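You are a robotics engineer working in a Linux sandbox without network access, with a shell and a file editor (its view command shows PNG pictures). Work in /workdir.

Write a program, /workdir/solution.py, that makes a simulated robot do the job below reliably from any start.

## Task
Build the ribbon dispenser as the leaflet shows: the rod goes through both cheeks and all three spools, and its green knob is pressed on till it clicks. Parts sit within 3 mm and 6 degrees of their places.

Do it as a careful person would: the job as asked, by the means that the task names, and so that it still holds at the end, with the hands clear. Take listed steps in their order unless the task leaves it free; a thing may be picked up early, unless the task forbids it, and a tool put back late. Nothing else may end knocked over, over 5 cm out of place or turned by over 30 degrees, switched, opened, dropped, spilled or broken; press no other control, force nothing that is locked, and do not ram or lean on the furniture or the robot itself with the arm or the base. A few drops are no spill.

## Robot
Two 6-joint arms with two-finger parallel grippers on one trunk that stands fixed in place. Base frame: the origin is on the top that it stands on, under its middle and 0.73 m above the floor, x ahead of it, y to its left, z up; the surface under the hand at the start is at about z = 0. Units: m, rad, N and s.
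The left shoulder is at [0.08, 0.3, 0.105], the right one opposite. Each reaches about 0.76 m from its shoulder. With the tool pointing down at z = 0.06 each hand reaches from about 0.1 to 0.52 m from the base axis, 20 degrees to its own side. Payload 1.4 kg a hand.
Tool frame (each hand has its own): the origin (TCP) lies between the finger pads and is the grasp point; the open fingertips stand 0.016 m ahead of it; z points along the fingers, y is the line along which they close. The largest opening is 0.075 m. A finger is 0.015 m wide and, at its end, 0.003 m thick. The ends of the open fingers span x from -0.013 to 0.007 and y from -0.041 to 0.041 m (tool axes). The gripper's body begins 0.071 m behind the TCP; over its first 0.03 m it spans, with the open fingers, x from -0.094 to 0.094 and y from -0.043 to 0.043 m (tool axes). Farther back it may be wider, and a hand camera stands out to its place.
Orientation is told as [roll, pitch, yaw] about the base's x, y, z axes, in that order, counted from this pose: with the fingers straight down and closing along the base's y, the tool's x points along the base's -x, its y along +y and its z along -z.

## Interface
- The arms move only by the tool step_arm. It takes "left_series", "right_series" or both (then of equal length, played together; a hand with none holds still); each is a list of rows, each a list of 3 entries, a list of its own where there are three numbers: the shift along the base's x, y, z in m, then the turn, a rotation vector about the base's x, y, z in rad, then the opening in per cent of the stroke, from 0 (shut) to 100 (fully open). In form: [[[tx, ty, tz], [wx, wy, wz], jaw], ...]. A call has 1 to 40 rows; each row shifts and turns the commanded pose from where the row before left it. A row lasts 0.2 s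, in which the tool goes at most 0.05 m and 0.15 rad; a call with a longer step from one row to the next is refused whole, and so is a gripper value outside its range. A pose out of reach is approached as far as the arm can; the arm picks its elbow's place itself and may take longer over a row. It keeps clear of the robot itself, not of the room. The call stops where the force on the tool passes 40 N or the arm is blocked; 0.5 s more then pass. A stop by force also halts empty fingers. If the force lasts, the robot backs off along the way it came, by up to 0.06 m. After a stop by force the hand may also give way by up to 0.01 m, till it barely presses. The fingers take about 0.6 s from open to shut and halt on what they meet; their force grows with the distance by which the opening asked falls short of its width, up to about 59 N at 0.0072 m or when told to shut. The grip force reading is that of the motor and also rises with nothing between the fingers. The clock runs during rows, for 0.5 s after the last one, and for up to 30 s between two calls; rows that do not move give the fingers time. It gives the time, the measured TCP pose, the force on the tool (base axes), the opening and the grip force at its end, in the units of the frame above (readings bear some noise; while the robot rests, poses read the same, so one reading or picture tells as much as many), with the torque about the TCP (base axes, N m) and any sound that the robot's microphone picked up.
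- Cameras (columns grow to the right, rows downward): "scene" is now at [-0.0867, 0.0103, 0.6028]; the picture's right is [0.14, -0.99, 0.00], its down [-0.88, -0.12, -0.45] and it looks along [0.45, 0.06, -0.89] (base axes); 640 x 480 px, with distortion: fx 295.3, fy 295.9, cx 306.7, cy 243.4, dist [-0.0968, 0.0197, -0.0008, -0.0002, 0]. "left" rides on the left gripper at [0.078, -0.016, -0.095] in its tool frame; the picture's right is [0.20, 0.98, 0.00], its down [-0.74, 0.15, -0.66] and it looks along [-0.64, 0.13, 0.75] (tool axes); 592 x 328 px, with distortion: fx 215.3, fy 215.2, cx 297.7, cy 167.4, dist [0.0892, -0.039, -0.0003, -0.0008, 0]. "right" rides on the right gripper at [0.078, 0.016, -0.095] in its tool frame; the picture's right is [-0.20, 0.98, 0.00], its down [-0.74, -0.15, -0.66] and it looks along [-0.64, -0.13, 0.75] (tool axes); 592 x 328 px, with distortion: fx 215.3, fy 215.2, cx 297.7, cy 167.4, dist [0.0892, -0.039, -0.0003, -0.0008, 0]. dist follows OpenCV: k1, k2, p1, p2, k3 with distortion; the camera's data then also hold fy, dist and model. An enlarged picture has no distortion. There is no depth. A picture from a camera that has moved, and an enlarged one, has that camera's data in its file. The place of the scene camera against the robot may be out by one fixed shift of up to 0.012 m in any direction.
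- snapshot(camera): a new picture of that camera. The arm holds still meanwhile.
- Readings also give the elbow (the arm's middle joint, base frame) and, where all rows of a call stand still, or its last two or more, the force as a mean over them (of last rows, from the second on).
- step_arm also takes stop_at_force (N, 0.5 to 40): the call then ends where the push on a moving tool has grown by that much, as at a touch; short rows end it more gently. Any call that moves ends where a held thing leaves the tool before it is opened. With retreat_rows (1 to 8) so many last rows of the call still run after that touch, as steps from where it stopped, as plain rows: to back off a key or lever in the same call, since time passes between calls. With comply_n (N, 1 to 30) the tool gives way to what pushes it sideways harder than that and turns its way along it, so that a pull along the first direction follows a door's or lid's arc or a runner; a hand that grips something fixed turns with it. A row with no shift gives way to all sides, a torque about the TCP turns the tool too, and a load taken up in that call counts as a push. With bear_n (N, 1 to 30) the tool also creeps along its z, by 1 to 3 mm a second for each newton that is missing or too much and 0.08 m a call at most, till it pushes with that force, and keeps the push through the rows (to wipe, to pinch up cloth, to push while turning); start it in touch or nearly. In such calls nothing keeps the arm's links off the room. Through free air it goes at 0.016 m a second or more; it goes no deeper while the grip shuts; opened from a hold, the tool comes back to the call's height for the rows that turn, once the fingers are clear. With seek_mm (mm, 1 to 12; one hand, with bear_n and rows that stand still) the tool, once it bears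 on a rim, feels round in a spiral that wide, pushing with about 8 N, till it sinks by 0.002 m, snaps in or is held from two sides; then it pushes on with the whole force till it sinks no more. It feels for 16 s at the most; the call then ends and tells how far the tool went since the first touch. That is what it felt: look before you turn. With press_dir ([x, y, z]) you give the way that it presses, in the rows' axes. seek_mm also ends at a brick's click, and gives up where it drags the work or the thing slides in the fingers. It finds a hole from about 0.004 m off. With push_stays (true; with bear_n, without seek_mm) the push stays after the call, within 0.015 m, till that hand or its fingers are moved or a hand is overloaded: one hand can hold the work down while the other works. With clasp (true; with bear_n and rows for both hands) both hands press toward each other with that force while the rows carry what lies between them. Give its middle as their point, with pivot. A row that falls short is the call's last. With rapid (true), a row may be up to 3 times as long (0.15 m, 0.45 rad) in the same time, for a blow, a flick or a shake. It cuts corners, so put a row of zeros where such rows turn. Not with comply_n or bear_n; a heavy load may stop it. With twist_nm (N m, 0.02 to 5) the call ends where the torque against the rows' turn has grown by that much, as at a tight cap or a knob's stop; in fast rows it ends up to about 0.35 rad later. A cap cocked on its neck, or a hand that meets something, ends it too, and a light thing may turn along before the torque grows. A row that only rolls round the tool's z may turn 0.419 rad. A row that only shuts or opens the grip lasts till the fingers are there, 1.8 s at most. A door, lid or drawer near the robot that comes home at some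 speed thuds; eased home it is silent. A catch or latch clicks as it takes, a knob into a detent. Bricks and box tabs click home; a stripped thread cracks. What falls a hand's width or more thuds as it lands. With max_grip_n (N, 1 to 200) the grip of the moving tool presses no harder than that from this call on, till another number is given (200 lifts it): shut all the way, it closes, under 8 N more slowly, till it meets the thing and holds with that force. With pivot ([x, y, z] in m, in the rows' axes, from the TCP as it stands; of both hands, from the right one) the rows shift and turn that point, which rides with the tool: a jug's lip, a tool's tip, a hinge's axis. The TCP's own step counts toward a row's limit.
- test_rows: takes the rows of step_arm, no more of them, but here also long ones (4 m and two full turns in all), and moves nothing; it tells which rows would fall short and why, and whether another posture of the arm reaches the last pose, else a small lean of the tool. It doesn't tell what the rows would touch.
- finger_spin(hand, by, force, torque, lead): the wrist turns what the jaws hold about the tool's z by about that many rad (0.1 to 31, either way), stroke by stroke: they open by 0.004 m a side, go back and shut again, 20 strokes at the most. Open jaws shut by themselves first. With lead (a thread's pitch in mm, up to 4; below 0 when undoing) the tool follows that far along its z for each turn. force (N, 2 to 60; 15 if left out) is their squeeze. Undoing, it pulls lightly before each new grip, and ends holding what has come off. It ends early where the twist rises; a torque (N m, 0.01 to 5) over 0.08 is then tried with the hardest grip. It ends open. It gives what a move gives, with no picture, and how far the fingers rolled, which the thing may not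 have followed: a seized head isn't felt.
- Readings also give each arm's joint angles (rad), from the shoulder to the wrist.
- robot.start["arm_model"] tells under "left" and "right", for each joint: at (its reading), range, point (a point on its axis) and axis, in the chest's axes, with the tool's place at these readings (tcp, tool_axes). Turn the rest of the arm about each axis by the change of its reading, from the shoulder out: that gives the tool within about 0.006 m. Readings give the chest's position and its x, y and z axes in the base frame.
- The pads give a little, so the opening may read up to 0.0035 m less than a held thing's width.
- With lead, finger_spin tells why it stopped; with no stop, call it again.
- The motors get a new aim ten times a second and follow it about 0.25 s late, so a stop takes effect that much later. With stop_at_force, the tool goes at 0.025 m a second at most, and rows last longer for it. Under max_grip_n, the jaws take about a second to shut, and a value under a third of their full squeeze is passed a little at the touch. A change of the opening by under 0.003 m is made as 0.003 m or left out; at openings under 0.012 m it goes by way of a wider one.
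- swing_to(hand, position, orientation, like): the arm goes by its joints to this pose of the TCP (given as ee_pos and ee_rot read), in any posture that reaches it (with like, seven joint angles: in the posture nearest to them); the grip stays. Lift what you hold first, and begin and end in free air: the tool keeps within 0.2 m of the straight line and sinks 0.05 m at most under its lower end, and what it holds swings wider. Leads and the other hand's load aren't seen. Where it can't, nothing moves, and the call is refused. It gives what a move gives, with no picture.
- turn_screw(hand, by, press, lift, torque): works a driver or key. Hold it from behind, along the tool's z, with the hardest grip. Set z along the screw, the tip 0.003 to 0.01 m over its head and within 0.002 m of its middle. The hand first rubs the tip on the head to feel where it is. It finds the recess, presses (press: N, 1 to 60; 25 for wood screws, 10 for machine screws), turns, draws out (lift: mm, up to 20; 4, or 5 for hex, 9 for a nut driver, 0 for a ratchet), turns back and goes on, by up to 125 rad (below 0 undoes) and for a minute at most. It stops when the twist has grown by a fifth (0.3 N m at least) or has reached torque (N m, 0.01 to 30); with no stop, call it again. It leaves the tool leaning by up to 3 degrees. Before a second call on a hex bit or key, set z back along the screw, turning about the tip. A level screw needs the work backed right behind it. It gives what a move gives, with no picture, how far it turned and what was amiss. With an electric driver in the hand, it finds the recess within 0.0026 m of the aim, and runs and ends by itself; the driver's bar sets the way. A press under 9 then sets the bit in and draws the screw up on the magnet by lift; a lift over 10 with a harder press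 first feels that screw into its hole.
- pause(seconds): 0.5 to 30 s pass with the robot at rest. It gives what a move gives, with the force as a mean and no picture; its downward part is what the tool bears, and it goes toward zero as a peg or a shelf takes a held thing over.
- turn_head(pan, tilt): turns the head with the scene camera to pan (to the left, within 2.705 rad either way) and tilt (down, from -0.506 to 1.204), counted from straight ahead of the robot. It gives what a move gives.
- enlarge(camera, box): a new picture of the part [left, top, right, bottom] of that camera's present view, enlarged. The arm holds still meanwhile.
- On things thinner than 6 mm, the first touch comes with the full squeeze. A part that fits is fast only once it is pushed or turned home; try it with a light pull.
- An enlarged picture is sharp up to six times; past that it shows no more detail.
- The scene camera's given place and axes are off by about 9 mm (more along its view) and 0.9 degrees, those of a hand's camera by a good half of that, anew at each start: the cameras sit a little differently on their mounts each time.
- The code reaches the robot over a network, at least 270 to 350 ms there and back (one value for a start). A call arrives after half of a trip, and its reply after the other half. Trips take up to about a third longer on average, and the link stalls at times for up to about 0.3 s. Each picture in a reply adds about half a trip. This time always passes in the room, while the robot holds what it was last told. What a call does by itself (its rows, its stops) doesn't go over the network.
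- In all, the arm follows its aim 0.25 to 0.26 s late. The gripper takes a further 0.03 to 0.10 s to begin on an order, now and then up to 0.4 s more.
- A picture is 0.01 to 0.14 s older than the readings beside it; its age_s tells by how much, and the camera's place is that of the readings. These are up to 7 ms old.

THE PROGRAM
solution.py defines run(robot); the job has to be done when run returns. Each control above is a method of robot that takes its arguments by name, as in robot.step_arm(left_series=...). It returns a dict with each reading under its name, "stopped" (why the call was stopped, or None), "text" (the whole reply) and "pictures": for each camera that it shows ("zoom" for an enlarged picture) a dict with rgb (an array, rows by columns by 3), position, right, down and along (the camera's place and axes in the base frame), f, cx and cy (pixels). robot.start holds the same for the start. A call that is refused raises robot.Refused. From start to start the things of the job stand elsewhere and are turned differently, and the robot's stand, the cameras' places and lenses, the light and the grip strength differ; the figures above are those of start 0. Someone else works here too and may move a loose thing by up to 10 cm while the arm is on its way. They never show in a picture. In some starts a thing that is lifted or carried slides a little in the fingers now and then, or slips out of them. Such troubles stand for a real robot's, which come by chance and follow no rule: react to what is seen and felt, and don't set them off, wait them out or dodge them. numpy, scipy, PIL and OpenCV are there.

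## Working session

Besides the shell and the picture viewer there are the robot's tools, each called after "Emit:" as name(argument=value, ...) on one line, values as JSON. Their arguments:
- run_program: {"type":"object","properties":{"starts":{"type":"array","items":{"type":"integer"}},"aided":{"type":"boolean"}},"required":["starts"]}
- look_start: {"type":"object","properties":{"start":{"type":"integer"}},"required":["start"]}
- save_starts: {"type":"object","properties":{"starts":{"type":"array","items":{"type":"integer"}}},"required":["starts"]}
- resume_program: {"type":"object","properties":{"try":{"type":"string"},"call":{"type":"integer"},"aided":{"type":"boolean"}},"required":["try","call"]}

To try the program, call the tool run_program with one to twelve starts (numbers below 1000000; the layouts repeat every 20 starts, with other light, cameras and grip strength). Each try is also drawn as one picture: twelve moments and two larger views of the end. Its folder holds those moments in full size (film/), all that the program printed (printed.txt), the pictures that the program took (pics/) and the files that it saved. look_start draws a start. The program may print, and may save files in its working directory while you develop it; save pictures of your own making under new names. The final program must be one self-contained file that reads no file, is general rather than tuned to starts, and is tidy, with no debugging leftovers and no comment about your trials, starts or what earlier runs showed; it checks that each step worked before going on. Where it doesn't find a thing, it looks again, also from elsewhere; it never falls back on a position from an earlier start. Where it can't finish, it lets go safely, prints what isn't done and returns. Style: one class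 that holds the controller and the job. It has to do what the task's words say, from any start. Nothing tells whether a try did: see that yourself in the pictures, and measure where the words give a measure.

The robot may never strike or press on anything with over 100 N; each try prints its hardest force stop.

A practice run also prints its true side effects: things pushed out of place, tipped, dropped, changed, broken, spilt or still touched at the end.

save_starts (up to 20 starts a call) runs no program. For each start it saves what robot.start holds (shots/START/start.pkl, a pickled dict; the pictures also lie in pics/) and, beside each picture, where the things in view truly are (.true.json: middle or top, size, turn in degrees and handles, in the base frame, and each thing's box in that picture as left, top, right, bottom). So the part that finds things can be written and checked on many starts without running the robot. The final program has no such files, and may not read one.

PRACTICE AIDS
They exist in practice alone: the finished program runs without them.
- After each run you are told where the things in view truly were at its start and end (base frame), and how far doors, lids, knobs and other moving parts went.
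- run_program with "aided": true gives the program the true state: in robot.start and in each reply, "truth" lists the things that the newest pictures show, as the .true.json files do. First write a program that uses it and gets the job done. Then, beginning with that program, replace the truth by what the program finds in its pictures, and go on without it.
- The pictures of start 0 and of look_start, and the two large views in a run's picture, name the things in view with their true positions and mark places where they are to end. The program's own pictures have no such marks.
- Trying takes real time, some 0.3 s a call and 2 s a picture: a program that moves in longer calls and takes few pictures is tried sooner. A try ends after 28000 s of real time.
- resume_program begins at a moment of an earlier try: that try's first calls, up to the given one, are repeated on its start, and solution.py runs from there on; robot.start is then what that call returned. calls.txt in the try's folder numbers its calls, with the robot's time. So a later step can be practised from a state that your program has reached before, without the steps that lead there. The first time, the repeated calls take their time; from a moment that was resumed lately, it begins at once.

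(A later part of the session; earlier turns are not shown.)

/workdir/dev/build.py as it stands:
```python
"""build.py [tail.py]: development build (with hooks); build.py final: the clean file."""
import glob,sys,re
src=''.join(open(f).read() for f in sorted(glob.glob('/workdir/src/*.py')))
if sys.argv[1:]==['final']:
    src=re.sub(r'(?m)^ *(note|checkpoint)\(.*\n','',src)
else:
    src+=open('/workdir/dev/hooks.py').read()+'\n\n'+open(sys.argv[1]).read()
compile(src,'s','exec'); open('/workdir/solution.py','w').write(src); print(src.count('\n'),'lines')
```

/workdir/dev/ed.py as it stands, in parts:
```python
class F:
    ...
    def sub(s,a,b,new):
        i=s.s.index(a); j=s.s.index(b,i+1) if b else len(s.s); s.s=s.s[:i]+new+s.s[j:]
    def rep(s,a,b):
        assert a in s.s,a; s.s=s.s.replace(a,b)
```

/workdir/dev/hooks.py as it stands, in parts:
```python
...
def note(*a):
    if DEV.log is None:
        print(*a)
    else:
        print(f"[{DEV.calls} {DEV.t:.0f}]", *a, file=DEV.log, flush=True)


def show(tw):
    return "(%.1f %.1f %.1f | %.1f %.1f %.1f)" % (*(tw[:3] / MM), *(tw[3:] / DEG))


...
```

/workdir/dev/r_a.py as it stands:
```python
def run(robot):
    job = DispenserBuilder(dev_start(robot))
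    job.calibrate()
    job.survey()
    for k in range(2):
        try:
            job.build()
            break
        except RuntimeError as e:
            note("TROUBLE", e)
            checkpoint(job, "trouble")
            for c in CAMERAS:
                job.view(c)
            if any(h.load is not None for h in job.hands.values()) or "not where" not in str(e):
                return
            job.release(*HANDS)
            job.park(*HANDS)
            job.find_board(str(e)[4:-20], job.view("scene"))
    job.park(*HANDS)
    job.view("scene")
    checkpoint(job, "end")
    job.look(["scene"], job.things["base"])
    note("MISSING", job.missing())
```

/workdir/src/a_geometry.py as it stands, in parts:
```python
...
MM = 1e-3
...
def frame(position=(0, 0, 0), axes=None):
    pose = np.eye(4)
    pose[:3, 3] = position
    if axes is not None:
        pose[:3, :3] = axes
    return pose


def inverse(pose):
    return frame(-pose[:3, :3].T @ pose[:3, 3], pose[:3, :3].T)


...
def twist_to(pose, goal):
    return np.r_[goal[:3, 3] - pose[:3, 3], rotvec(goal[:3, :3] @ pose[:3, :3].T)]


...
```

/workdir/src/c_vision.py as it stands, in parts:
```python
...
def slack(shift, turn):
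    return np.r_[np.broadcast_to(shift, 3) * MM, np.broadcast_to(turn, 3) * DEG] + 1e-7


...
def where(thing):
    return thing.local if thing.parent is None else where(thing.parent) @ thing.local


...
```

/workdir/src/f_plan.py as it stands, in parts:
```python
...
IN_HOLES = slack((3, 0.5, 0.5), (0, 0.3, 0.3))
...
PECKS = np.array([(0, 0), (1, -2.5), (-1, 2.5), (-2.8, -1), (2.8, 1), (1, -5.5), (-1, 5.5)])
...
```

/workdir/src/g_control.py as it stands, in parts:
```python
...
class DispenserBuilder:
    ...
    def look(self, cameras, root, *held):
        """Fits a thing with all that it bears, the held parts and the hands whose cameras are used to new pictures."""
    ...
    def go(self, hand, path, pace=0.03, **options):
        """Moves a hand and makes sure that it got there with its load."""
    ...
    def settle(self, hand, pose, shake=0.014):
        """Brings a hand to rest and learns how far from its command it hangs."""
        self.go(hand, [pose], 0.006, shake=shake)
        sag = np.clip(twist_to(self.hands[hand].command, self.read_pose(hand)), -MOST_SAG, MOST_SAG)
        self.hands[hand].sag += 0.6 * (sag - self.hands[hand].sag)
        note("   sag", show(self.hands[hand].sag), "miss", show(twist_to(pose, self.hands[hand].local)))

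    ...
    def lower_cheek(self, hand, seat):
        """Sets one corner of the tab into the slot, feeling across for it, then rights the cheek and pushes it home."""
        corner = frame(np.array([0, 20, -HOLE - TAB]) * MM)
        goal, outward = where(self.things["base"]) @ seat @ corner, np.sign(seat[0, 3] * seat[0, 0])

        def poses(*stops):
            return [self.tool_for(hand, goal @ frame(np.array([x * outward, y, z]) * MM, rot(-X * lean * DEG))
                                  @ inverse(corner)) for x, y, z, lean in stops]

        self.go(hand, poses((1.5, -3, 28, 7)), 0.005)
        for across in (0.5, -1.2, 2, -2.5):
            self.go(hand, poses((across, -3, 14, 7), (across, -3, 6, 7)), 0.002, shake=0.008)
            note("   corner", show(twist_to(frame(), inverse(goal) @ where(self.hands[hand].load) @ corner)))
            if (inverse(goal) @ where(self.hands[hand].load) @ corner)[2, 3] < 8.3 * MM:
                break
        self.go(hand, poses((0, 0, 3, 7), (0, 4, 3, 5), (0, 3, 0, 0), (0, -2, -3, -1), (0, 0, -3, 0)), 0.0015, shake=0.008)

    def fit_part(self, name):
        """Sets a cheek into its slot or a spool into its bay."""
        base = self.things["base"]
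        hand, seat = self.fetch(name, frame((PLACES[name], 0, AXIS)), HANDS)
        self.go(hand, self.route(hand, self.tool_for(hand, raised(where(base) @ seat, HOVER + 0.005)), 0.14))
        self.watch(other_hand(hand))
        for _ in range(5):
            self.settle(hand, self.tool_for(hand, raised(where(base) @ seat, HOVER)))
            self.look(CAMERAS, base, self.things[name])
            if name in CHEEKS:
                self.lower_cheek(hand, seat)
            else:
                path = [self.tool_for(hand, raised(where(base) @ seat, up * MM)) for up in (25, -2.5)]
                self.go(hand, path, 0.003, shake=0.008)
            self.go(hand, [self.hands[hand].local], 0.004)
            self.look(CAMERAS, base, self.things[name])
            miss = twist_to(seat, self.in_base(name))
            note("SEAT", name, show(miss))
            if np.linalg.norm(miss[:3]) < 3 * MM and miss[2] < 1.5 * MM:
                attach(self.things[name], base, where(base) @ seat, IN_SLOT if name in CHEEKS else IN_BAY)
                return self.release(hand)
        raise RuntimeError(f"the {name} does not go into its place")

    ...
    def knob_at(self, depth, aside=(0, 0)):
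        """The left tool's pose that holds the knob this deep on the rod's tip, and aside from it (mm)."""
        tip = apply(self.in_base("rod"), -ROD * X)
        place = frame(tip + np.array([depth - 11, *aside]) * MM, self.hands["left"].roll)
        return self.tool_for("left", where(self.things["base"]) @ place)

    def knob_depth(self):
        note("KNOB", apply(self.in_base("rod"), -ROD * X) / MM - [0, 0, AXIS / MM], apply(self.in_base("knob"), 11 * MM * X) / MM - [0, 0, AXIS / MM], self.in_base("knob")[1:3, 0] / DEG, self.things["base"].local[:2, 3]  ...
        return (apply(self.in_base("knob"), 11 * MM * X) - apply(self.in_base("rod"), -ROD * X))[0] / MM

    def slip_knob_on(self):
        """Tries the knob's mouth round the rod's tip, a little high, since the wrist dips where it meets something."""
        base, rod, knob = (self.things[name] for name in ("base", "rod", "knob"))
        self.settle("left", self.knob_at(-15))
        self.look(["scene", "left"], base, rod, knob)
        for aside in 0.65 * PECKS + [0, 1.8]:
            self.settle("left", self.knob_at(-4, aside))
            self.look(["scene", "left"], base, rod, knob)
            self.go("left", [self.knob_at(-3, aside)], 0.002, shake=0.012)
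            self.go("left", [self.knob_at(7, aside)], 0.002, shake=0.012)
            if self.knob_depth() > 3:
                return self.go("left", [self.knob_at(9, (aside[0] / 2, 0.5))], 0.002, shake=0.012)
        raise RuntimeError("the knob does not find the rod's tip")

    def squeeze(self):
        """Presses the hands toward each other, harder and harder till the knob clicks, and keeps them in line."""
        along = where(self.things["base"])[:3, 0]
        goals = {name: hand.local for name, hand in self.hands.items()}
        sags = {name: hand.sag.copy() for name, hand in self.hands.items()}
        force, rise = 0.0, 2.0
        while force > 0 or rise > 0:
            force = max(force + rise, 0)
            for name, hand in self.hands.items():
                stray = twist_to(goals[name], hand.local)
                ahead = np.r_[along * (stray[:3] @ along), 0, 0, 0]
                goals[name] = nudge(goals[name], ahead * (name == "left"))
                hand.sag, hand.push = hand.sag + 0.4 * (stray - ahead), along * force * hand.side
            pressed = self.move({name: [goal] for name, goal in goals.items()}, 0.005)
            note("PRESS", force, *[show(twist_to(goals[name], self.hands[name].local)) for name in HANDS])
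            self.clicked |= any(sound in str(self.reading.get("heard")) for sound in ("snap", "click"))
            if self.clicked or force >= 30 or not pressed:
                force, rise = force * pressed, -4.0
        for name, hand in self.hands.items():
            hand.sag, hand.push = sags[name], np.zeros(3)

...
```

```bash
cd /workdir && grep -E "CHECKPOINT|TROUBLE|SEAT|carry|base \[|STOP" runs/024_start26/log.txt | cut -c1-200; cat runs/026*/printed.txt | tail -5
```

```text
[9 4] try base [0.68 0.58 0.69] (-2.7 -0.1 -0.6 y-0.2)
[12 4] base [0.26 0.01 1.85] [ 0.22  0.02 -1.57] left 11.884530567891659 [0.22 0.02 0.03]
[16 22]    lock base [323, 323]
[27 48]    lock base [415, 415, 163]
[27 48] base [ 0.22  0.03 -2.29] [ 0.22  0.02 -1.57] left 0.43566665923813663 [0.22 0.02 0.03]
[31 59]    lock base [122, 122, 122]
[42 83]    lock base [388, 388, 253]
[42 83] CHECKPOINT cheek 1
[42 83] carry cheek 1 left 0.04450383125616376
[57 116]    lock base [333, 333]
[64 134]    lock base [330, 330]
[64 134] SEAT cheek 1 (-0.0 0.4 7.8 | 1.8 -0.4 0.0)
[68 140]    lock base [340, 340]
[75 157]    lock base [334, 334]
[75 157] SEAT cheek 1 (-0.5 0.7 8.1 | 1.0 -0.7 0.0)
[79 163]    lock base [352, 351]
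[86 178]    lock base [329, 329]
[86 178] SEAT cheek 1 (-0.2 0.2 -1.0 | -0.1 -0.3 -0.1)
[89 186] CHECKPOINT cheek 2
[89 186] carry cheek 2 left 0.9275165013434243
[105 221]    lock base [449, 449]
[115 251]    lock base [439, 438]
[115 251] SEAT cheek 2 (-0.3 -1.2 10.0 | -0.3 -0.4 -0.3)
[119 257]    lock base [457, 457]
[127 278]    lock base [430, 429]
[127 278] SEAT cheek 2 (-0.1 -0.1 -0.2 | 0.4 -0.4 -0.3)
[130 285] CHECKPOINT red
[130 285] carry red left 0.46693327809489354
[146 320]    lock base [457, 456]
[151 331]    lock base [433, 432]
[151 331] SEAT red (0.2 0.0 -1.1 | 0.3 0.1 0.1)
[154 339] CHECKPOINT yellow
[154 339] carry yellow left 0.49001076628568996
[170 372]    lock base [577, 572]
[175 383]    lock base [557, 553]
[175 383] SEAT yellow (0.2 0.4 -0.4 | -0.1 0.1 -0.1)
[178 392] CHECKPOINT blue
[178 392] carry blue left 0.7677374371358521
[194 427]    lock base [784, 769, 695]
[199 439]    lock base [636, 623, 597]
[199 439] SEAT blue (0.5 -0.1 1.6 | 0.0 -1.1 -1.3)
[203 447]    lock base [830, 826]
[208 458]    lock base [597, 597]
[208 458] SEAT blue (0.6 0.0 0.7 | 0.3 -1.1 -1.1)
[211 467] CHECKPOINT rod
[211 467] TROUBLE the rod is out of reach
[211 467] CHECKPOINT trouble
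[216 474] CHECKPOINT end
[217 474]    lock base [1114, 1094]
```

```bash
cd /workdir && awk '/CHECKPOINT cheek 1/,/CHECKPOINT red/' runs/024_start26/log.txt | grep -vE "lock" | sed -E 's/ +/ /g' | cut -c1-210 | head -120
```

```text
[42 83] CHECKPOINT cheek 1
[42 83] carry cheek 1 left 0.04450383125616376
[43 90] step 22 l [264.6 187.1 115.8] F[1.1 0.6 0.4] g75.0/0 
[44 92] step 6 l [264.1 187.3 114.2] F[ 0.2 -0.2 0.7] g75.0/0 
[44 92] sag (-0.9 -0.1 1.0 | 0.0 -0.0 -0.0) miss (-1.0 -0.6 1.4 | 0.0 -0.1 0.1)
[46 92] fit s45,l46 rack:91,70(-1.3 -0.3 -0.6 y-0.1) c1:83,94(-1.4 -0.6 0.0 y-0.2) c2:89,92(-1.2 -0.2 -0.1 y-0.2)
[46 92] hand left (1.1 -3.0 3.0 | 0.1 0.1 0.2) error (-2.4 1.6 0.6 | 1.1 1.1 -0.2) [0.644, -0.068, 1.93, 1.255, 1.567, -0.848]
[47 98] step 10 l [264.8 190.6 62.3] F[ 0.2 -0.6 0.1] g30.7/0 
[48 98] fit l48 rack:89(-1.3 -0.3 -0.5 y-0.0) c1:90(-1.7 -0.3 -0.0 y-0.0) c2:86(-1.4 0.0 -0.1 y-0.5)
[48 98] hand left (0.1 -0.0 -0.5 | -0.1 0.5 -0.2) error (-2.7 1.7 0.1 | 0.9 1.6 -0.5) [0.632, -0.044, 2.117, 1.044, 1.566, -0.874]
[49 100] step 6 l [264. 190.8 61.1] F[-0.5 0.7 -0.3] g30.7/0 
[50 103] step 1 {'max_grip_n': 40} l [264.4 190.6 61.1] F[ 0.6 -0.1 0.4] g7.7/34 
[51 105] step 5 l [264. 191. 78.5] F[ 0.2 1. -1.8] g7.7/34 
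[52 109] step 18 l [217.9 81. 107.1] F[0.7 0.2 2.4] g7.5/32 
[53 114] step 20 r [ 271.6 -193. 116.7] F[-0.9 -0.4 0.2] g75.0/0 
[54 116] step 6 l [217.9 81.3 100. ] F[-0.9 0.3 -0.9] g7.5/33 
[54 116] sag (-1.1 -0.1 1.4 | 0.2 -0.1 -0.1) miss (-0.3 0.0 0.5 | 0.3 -0.1 -0.1)
[57 116] fit s55,l56,r57 base:95,94,87(-0.8 -0.0 -0.6 y-0.3) c1:80,67,77(-0.5 0.3 0.2 y-0.1 t3)
[57 116] hand left (1.6 2.3 0.2 | -0.1 -0.0 0.1) error (-0.8 4.8 0.0 | 1.1 1.4 -0.4) [0.831, 0.073, 1.847, 1.19, 1.58, 0.833]
[57 116] hand right (-3.3 -2.6 0.1 | -0.8 0.9 -2.8) error (-3.3 -2.6 0.1 | -0.8 0.9 -2.8) [0.344, -0.166, 1.998, 1.26, 1.143, -1.447]
[58 122] step 3 l [208.7 79.5 108.3] F[ 1.1 -0.6 1.2] g7.5/33 
[59 126] step 17 l [208.7 78. 88.6] F[0.9 0.4 1.6] g7.5/32 
[59 126] corner (-0.7 -4.1 7.0 | -7.1 0.2 0.1)
[60 132] step 24 l [213.8 78.1 88.5] F[-1. 1.5 6.2] g7.5/33 
[61 134] step 3 l [213.9 78.2 88.9] F[-1.5 1.8 0.6] g7.5/32 
[64 134] fit s62,l63,r64 base:96,90,92(-0.9 -0.1 -0.5 y-0.3) c1:42,83,72(-0.9 -0.2 -1.1 y-0.3 t2)
[64 134] hand left (-0.0 0.8 0.1 | 0.1 0.1 0.1) error (-0.8 5.8 -0.2 | 1.3 1.4 -0.4) [0.867, 0.026, 1.93, 1.1, 1.614, 0.862]
[64 134] hand right (-0.0 0.4 0.1 | -0.1 -0.0 0.0) error (-3.4 -2.3 0.2 | -0.8 0.8 -2.8) [0.344, -0.166, 1.998, 1.26, 1.143, -1.447]
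[64 134] SEAT cheek 1 (-0.0 0.4 7.8 | 1.8 -0.4 0.0)
[65 140] step 10 l [214.8 77.9 115.3] F[-1.3 0.8 0.3] g7.5/33 
[65 140] sag (-0.8 -0.4 0.7 | 0.2 -0.1 -0.1) miss (0.4 -0.3 -0.8 | 0.0 -0.0 -0.0)
[68 140] fit s66,l67,r68 base:96,96,85(-0.8 -0.1 -0.6 y-0.3) c1:56,68,79(-0.2 0.1 0.8 y-0.2)
[68 140] hand left (-0.5 -0.4 0.0 | -0.1 0.0 0.0) error (-1.1 5.2 -0.1 | 1.2 1.4 -0.4) [0.853, 0.044, 1.812, 1.225, 1.593, 0.85]
[68 140] hand right (-0.0 -0.7 0.1 | 0.1 0.0 -0.1) error (-3.4 -3.0 0.2 | -0.8 0.9 -2.8) [0.344, -0.166, 1.998, 1.26, 1.143, -1.447]
[69 145] step 3 l [209.5 80.4 109.9] F[ 2.4 -1.3 1.5] g7.5/33 
[70 149] step 17 l [208.4 77.9 88.1] F[-0.3 0. -0.2] g7.5/32 
[70 149] corner (-0.3 -2.9 6.7 | -7.0 0.1 -0.0)
[71 155] step 24 l [214.6 79. 88.9] F[-1.3 0.4 8.4] g7.5/33 
[72 157] step 4 l [214.5 78.9 89.3] F[-0.4 1.2 0. ] g7.5/32 
[75 157] fit s73,l74,r75 base:96,93,92(-0.9 -0.2 -0.5 y-0.3) c1:86,85,71(-0.7 0.2 -0.8 y-0.3 t1)
[75 157] hand left (0.9 0.4 -0.1 | -0.0 -0.0 -0.0) error (-0.4 5.8 -0.2 | 1.2 1.4 -0.4) [0.852, 0.037, 1.922, 1.108, 1.593, 0.845]
[75 157] hand right (0.0 0.6 0.1 | -0.1 -0.0 0.0) error (-3.4 -2.4 0.3 | -0.8 0.8 -2.8) [0.344, -0.166, 1.998, 1.26, 1.143, -1.447]
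[75 157] SEAT cheek 1 (-0.5 0.7 8.1 | 1.0 -0.7 0.0)
[76 163] step 10 l [214.8 78.2 115.9] F[ 0.4 -0.4 0.8] g7.5/33 
[76 163] sag (-0.4 -0.3 0.5 | 0.1 -0.2 -0.2) miss (0.6 0.1 -0.3 | -0.1 -0.1 -0.1)
[79 163] fit s77,l78,r79 base:97,96,86(-0.8 -0.1 -0.6 y-0.3) c1:75,71,77(-0.7 0.6 0.4 y0.6)
[79 163] hand left (-0.6 -0.2 0.1 | 0.1 -0.0 -0.0) error (-0.8 5.4 0.1 | 1.3 1.3 -0.4) [0.85, 0.047, 1.806, 1.232, 1.588, 0.841]
[79 163] hand right (0.1 -0.3 -0.4 | 0.1 0.1 -0.1) error (-3.3 -2.7 -0.1 | -0.7 1.0 -2.8) [0.344, -0.166, 1.998, 1.26, 1.143, -1.447]
[80 167] step 3 l [208.6 80.5 109.6] F[0.3 1.4 0. ] g7.5/33 
[81 172] step 17 l [208.2 78.5 88.5] F[-0.3 0. 0.2] g7.5/33 
[81 172] corner (0.5 -3.0 7.2 | -6.9 0.0 0.1)
[82 177] step 24 l [213.9 78.1 80.1] F[ 1.3 -0.4 1.9] g7.5/33 
[83 178] step 1 l [214. 78.3 80.1] F[0.2 0.5 0.3] g7.5/32 
[86 178] fit s84,l85,r86 base:94,93,91(-1.3 -0.2 -0.5 y-0.0) c1:-,85,81(-1.1 -0.1 -0.9 y-0.1)
[86 178] hand left (0.5 0.1 -0.1 | -0.1 0.0 0.1) error (-0.5 5.7 -0.1 | 1.2 1.4 -0.3) [0.852, 0.061, 1.934, 1.091, 1.587, 0.846]
[86 178] hand right (-0.1 0.0 0.3 | -0.1 -0.1 0.0) error (-3.4 -2.6 0.2 | -0.8 0.9 -2.8) [0.344, -0.166, 1.998, 1.26, 1.143, -1.447]
[86 178] SEAT cheek 1 (-0.2 0.2 -1.0 | -0.1 -0.3 -0.1)
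[87 183] step 1 l [214. 78.4 80.2] F[-0.4 -0.1 0. ] g7.5/33 
[88 184] step 1 l [214. 78.5 80.2] F[-0.3 0. -0.3] g15.5/0 
[89 186] step 4 l [213.6 79.2 122.8] F[-0.8 0.3 -1.1] g15.5/0 
[89 186] CHECKPOINT cheek 2
[89 186] carry cheek 2 left 0.9275165013434243
[90 190] step 18 r [ 216. -410.5 128.9] F[ 1.2 -0.5 -0.2] g75.0/0 
[91 194] step 15 l [211.4 185.9 110.7] F[-0.5 -0.5 0.3] g75.0/0 
[92 196] step 6 l [210.7 186. 110. ] F[-0.8 -0.6 -2.1] g75.0/0 
[92 196] sag (-0.4 0.3 0.7 | 0.1 0.0 -0.0) miss (-0.1 0.8 0.3 | -0.0 0.3 0.2)
[94 196] fit s93,l94 rack:70,79(-1.5 -0.3 -0.5 y-0.0) c2:79,88(-1.3 0.1 -0.1 y0.4)
[94 196] hand left (-1.7 -1.7 -1.1 | -0.1 -0.9 0.0) error (-2.9 2.6 -1.0 | 0.9 0.6 -0.3) [0.698, -0.339, 2.147, 1.19, 1.442, -0.794]
[95 201] step 9 l [212.6 185.8 62.7] F[0.1 0. 1.9] g30.1/0 
[96 201] fit l96 rack:83(-1.6 -0.3 -0.5 y0.0) c2:88(-1.3 0.0 -0.0 y0.3)
[96 201] hand left (0.8 -0.2 0.1 | 0.5 0.2 -0.1) error (-2.4 2.5 -0.9 | 1.4 0.7 -0.4) [0.693, -0.318, 2.321, 0.991, 1.44, -0.794]
[97 204] step 6 l [212.2 186.3 61.5] F[ 1.3 -1.6 1. ] g30.1/0 
[98 206] step 1 {'max_grip_n': 40} l [212.1 186.3 61.5] F[-0.6 -0.3 -0.6] g7.8/34 
[99 208] step 5 l [212.2 185.9 79.9] F[ 1.2 -0.3 -0.1] g7.8/34 
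[100 213] step 19 l [217. -51.8 107.5] F[ 1.1 -1.3 1.8] g7.7/34 
[101 219] step 24 r [ 275.2 -258.3 114.6] F[ 1.3 -0.4 1.2] g75.0/0 
[102 221] step 6 l [216.3 -51.3 100.6] F[ 0.5 0.3 -0.8] g7.7/34 
[102 221] sag (-0.5 0.1 0.0 | 0.2 0.1 -0.1) miss (-0.2 -0.2 -1.0 | 0.1 0.1 -0.0)
[105 221] fit s103,l104,r105 base:95,90,85(-1.2 -0.2 -0.6 y-0.0) c1:85,90,60(-1.1 -0.2 -0.3 y-0.2) c2:63,67,76(-0.4 -0.3 0.8 y-0.2 t1)
[105 221] hand left (1.4 3.7 0.0 | 0.3 1.2 -0.1) error (-0.1 6.6 -2.8 | 2.0 1.3 -0.5) [1.114, 0.414, 1.4, 1.223, 1.719, 1.114]
[105 221] hand right (2.2 0.8 1.2 | 0.4 -0.2 0.0) error (-2.4 -1.3 1.4 | -0.3 0.8 -2.7) [0.051, -0.185, 2.023, 1.367, 1.136, -1.768]
[106 227] step 2 l [218.5 -56.7 103.5] F[-3.6 5.2 -2.1] g7.7/34 
[107 232] step 17 l [217.8 -56.7 86.2] F[0.1 0.5 2.4] g7.7/34 
[107 232] corner (2.0 -3.3 12.3 | -6.7 -0.3 -0.1)
[108 235] step 14 l [218.3 -54.6 82.3] F[ 0.1 -0.4 0.6] g7.7/34 
[108 235] corner (-0.2 -3.1 8.4 | -6.9 -0.2 -0.2)
[109 239] step 14 l [217.8 -56.8 86. ] F[-0.1 1.2 1.8] g7.7/34 
[109 239] corner (2.2 -3.3 12.1 | -6.7 -0.4 -0.1)
[110 243] step 14 l [218.3 -54.3 82. ] F[0.1 0.9 1.1] g7.7/34 
[110 243] corner (-0.4 -3.2 8.0 | -7.0 -0.4 -0.1)
[111 249] step 25 l [212.5 -54.7 84.1] F[-0.7 1.1 5.2] g7.7/34 
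[112 251] step 4 l [212.1 -55. 84.7] F[-0.8 1.3 -0.9] g7.7/34 
[115 251] fit s113,l114,r115 base:93,93,91(-1.3 -0.2 -0.5 y-0.0) c1:83,88,55(-1.2 -0.2 -0.4 y-0.2) c2:83,66,85(-0.6 0.1 0.1 y-0.3 t1)
[115 251] hand left (0.2 0.4 -0.4 | 0.0 0.2 0.1) error (0.2 7.2 -3.5 | 2.1 1.4 -0.4) [1.14, 0.391, 1.497, 1.121, 1.747, 1.134]
[115 251] hand right (-0.1 0.4 -0.4 | 0.0 0.1 -0.0) error (-2.5 -0.9 0.9 | -0.3 0.9 -2.7) [0.051, -0.185, 2.023, 1.367, 1.136, -1.768]
[115 251] SEAT cheek 2 (-0.3 -1.2 10.0 | -0.3 -0.4 -0.3)
[116 257] step 10 l [212.3 -54.5 109.8] F[ 0.1 1.4 -0.9] g7.7/33 
[116 257] sag (-1.1 0.7 0.1 | 0.3 0.1 -0.1) miss (-0.8 0.7 0.1 | 0.2 0.0 -0.0)
[119 257] fit s117,l118,r119 base:94,93,92(-1.2 -0.1 -0.6 y-0.0) c1:90,94,56(-1.2 -0.2 -0.3 y-0.2) c2:54,68,79(-0.8 0.3 0.1 y-0.1 t1)
[119 257] hand left (-0.9 -0.3 -0.2 | -0.0 -0.2 -0.1) error (-0.6 6.6 -3.6 | 2.1 1.3 -0.5) [1.143, 0.393, 1.395, 1.229, 1.756, 1.141]
[119 257] hand right (-0.3 -0.1 -0.2 | 0.0 0.1 -0.1) error (-2.7 -1.0 0.7 | -0.3 1.0 -2.8) [0.051, -0.185, 2.023, 1.367, 1.136, -1.768]
[120 263] step 3 l [218.9 -57.4 104.9] F[-1.2 1.4 -0.9] g7.7/34 
[121 267] step 18 l [219. -56.7 86.2] F[ 0.5 -2.3 2.7] g7.7/34 
[121 267] corner (2.3 -3.1 9.5 | -6.7 -0.4 -0.2)
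[122 271] step 15 l [218.9 -54.6 82.1] F[-0.1 -0.5 -0.1] g7.7/33 
[122 271] corner (-0.3 -3.5 5.4 | -7.0 -0.1 0.1)
[123 277] step 24 l [214.4 -55.3 75. ] F[-0.5 1. 0.7] g7.7/33 
[124 278] step 1 l [214.2 -55.4 75.2] F[-0.4 0.9 -0.6] g7.7/34 
[127 278] fit s125,l126,r127 base:95,93,93(-1.1 -0.2 -0.5 y0.1) c1:83,92,57(-1.2 -0.3 -0.4 y-0.1) c2:80,88,92(-0.9 -0.2 -0.1 y-0.2 t1)
[127 278] hand left (0.5 0.3 0.2 | -0.1 0.1 -0.0) error (-0.2 7.4 -3.5 | 2.0 1.4 -0.5) [1.138, 0.403, 1.518, 1.093, 1.752, 1.138]
[127 278] hand right (-0.9 1.0 -0.2 | -0.0 -0.2 -0.1) error (-3.7 0.0 0.5 | -0.3 0.7 -2.8) [0.051, -0.185, 2.023, 1.367, 1.136, -1.768]
[127 278] SEAT cheek 2 (-0.1 -0.1 -0.2 | 0.4 -0.4 -0.3)
[128 282] step 1 l [214. -55.5 75.1] F[-0.6 1.7 -0.4] g7.7/34 
[129 284] step 1 l [214.4 -56.6 74.9] F[ 0.3 -0.6 0.2] g15.7/0 
[130 285] step 4 l [214.4 -56.1 116.4] F[ 0.7 1.7 -1.5] g15.7/0 
[130 285] CHECKPOINT red
```

```bash
cd /workdir && cat dev/ed.py && PYTHONPATH=dev python3 - <<'E'
from ed import F
with F('src/g_control.py') as f:
    f.sub('        self.go(hand, poses((1.5, -3, 28, 7)), 0.005)','    def fit_part','''        self.go(hand, poses((1.5, -3, 28, 9)), 0.005)
        for across in (0.5, -1.2, 2, -2.5):
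            self.go(hand, poses((across, -3, 14, 9), (across, -3, 5.5, 9)), 0.002, shake=0.008)
            note("   corner", show(twist_to(frame(), inverse(goal) @ where(self.hands[hand].load) @ corner)))
            if (inverse(goal) @ where(self.hands[hand].load) @ corner)[2, 3] < 8 * MM:
                break
        self.go(hand, poses((0, 3.5, 6, 9), (0, 3.5, 5, 3), (0, 3, 1, 1), (0, -2, -3, -1), (0, 0, -3, 0)), 0.0015, shake=0.008)

''')
    f.sub('    def slip_knob_on','    def squeeze','''    def slide_knob(self, depth, aside):
        start = self.knob_depth()
        for x in np.linspace(start, depth, 3 + int(abs(depth - start) / 3))[1:]:
            self.settle("left", self.knob_at(x, aside), 0.0)
        return self.knob_depth()

    def slip_knob_on(self):
        """Tries the knob's mouth on the rod's tip and round it till it slips on."""
        base, rod, knob = (self.things[name] for name in ("base", "rod", "knob"))
        for depth in (-15, -5):
            self.settle("left", self.knob_at(depth))
            self.look(["scene", "left"], base, rod, knob)
            rod.slack = IN_HOLES / 2
        for aside in 0.65 * PECKS + [0, 0.8]:
            self.slide_knob(-4, aside)
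            if self.slide_knob(6, aside) > 3.5:
                return
        raise RuntimeError("the knob does not find the rod's tip")

''')
    f.rep("rod.slack = IN_HOLES / 2","rod.slack = slack(0.3, (0, 0.2, 0.2))")
E
grep -n "def slide_knob" -A22 src/g_control.py | head -30; python3 dev/build.py dev/r_a.py
```

```text
class F:
    def __init__(s,p): s.p='/workdir/'+p; s.s=open(s.p).read()
    def __enter__(s): return s
    def __exit__(s,*a):
        if a[0] is None: open(s.p,'w').write(s.s)
    def sub(s,a,b,new):
        i=s.s.index(a); j=s.s.index(b,i+1) if b else len(s.s); s.s=s.s[:i]+new+s.s[j:]
    def rep(s,a,b):
        assert a in s.s,a; s.s=s.s.replace(a,b)
565:    def slide_knob(self, depth, aside):
566-        start = self.knob_depth()
567-        for x in np.linspace(start, depth, 3 + int(abs(depth - start) / 3))[1:]:
568-            self.settle("left", self.knob_at(x, aside), 0.0)
569-        return self.knob_depth()
570-
571-    def slip_knob_on(self):
572-        """Tries the knob's mouth on the rod's tip and round it till it slips on."""
573-        base, rod, knob = (self.things[name] for name in ("base", "rod", "knob"))
574-        for depth in (-15, -5):
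575-            self.settle("left", self.knob_at(depth))
576-            self.look(["scene", "left"], base, rod, knob)
577-            rod.slack = slack(0.3, (0, 0.2, 0.2))
578-        for aside in 0.65 * PECKS + [0, 0.8]:
579-            self.slide_knob(-4, aside)
580-            if self.slide_knob(6, aside) > 3.5:
581-                return
582-        raise RuntimeError("the knob does not find the rod's tip")
583-
584-    def squeeze(self):
585-        """Presses the hands toward each other, harder and harder till the knob clicks, and keeps them in line."""
586-        along = where(self.things["base"])[:3, 0]
587-        goals = {name: hand.local for name, hand in self.hands.items()}
1616 lines
```

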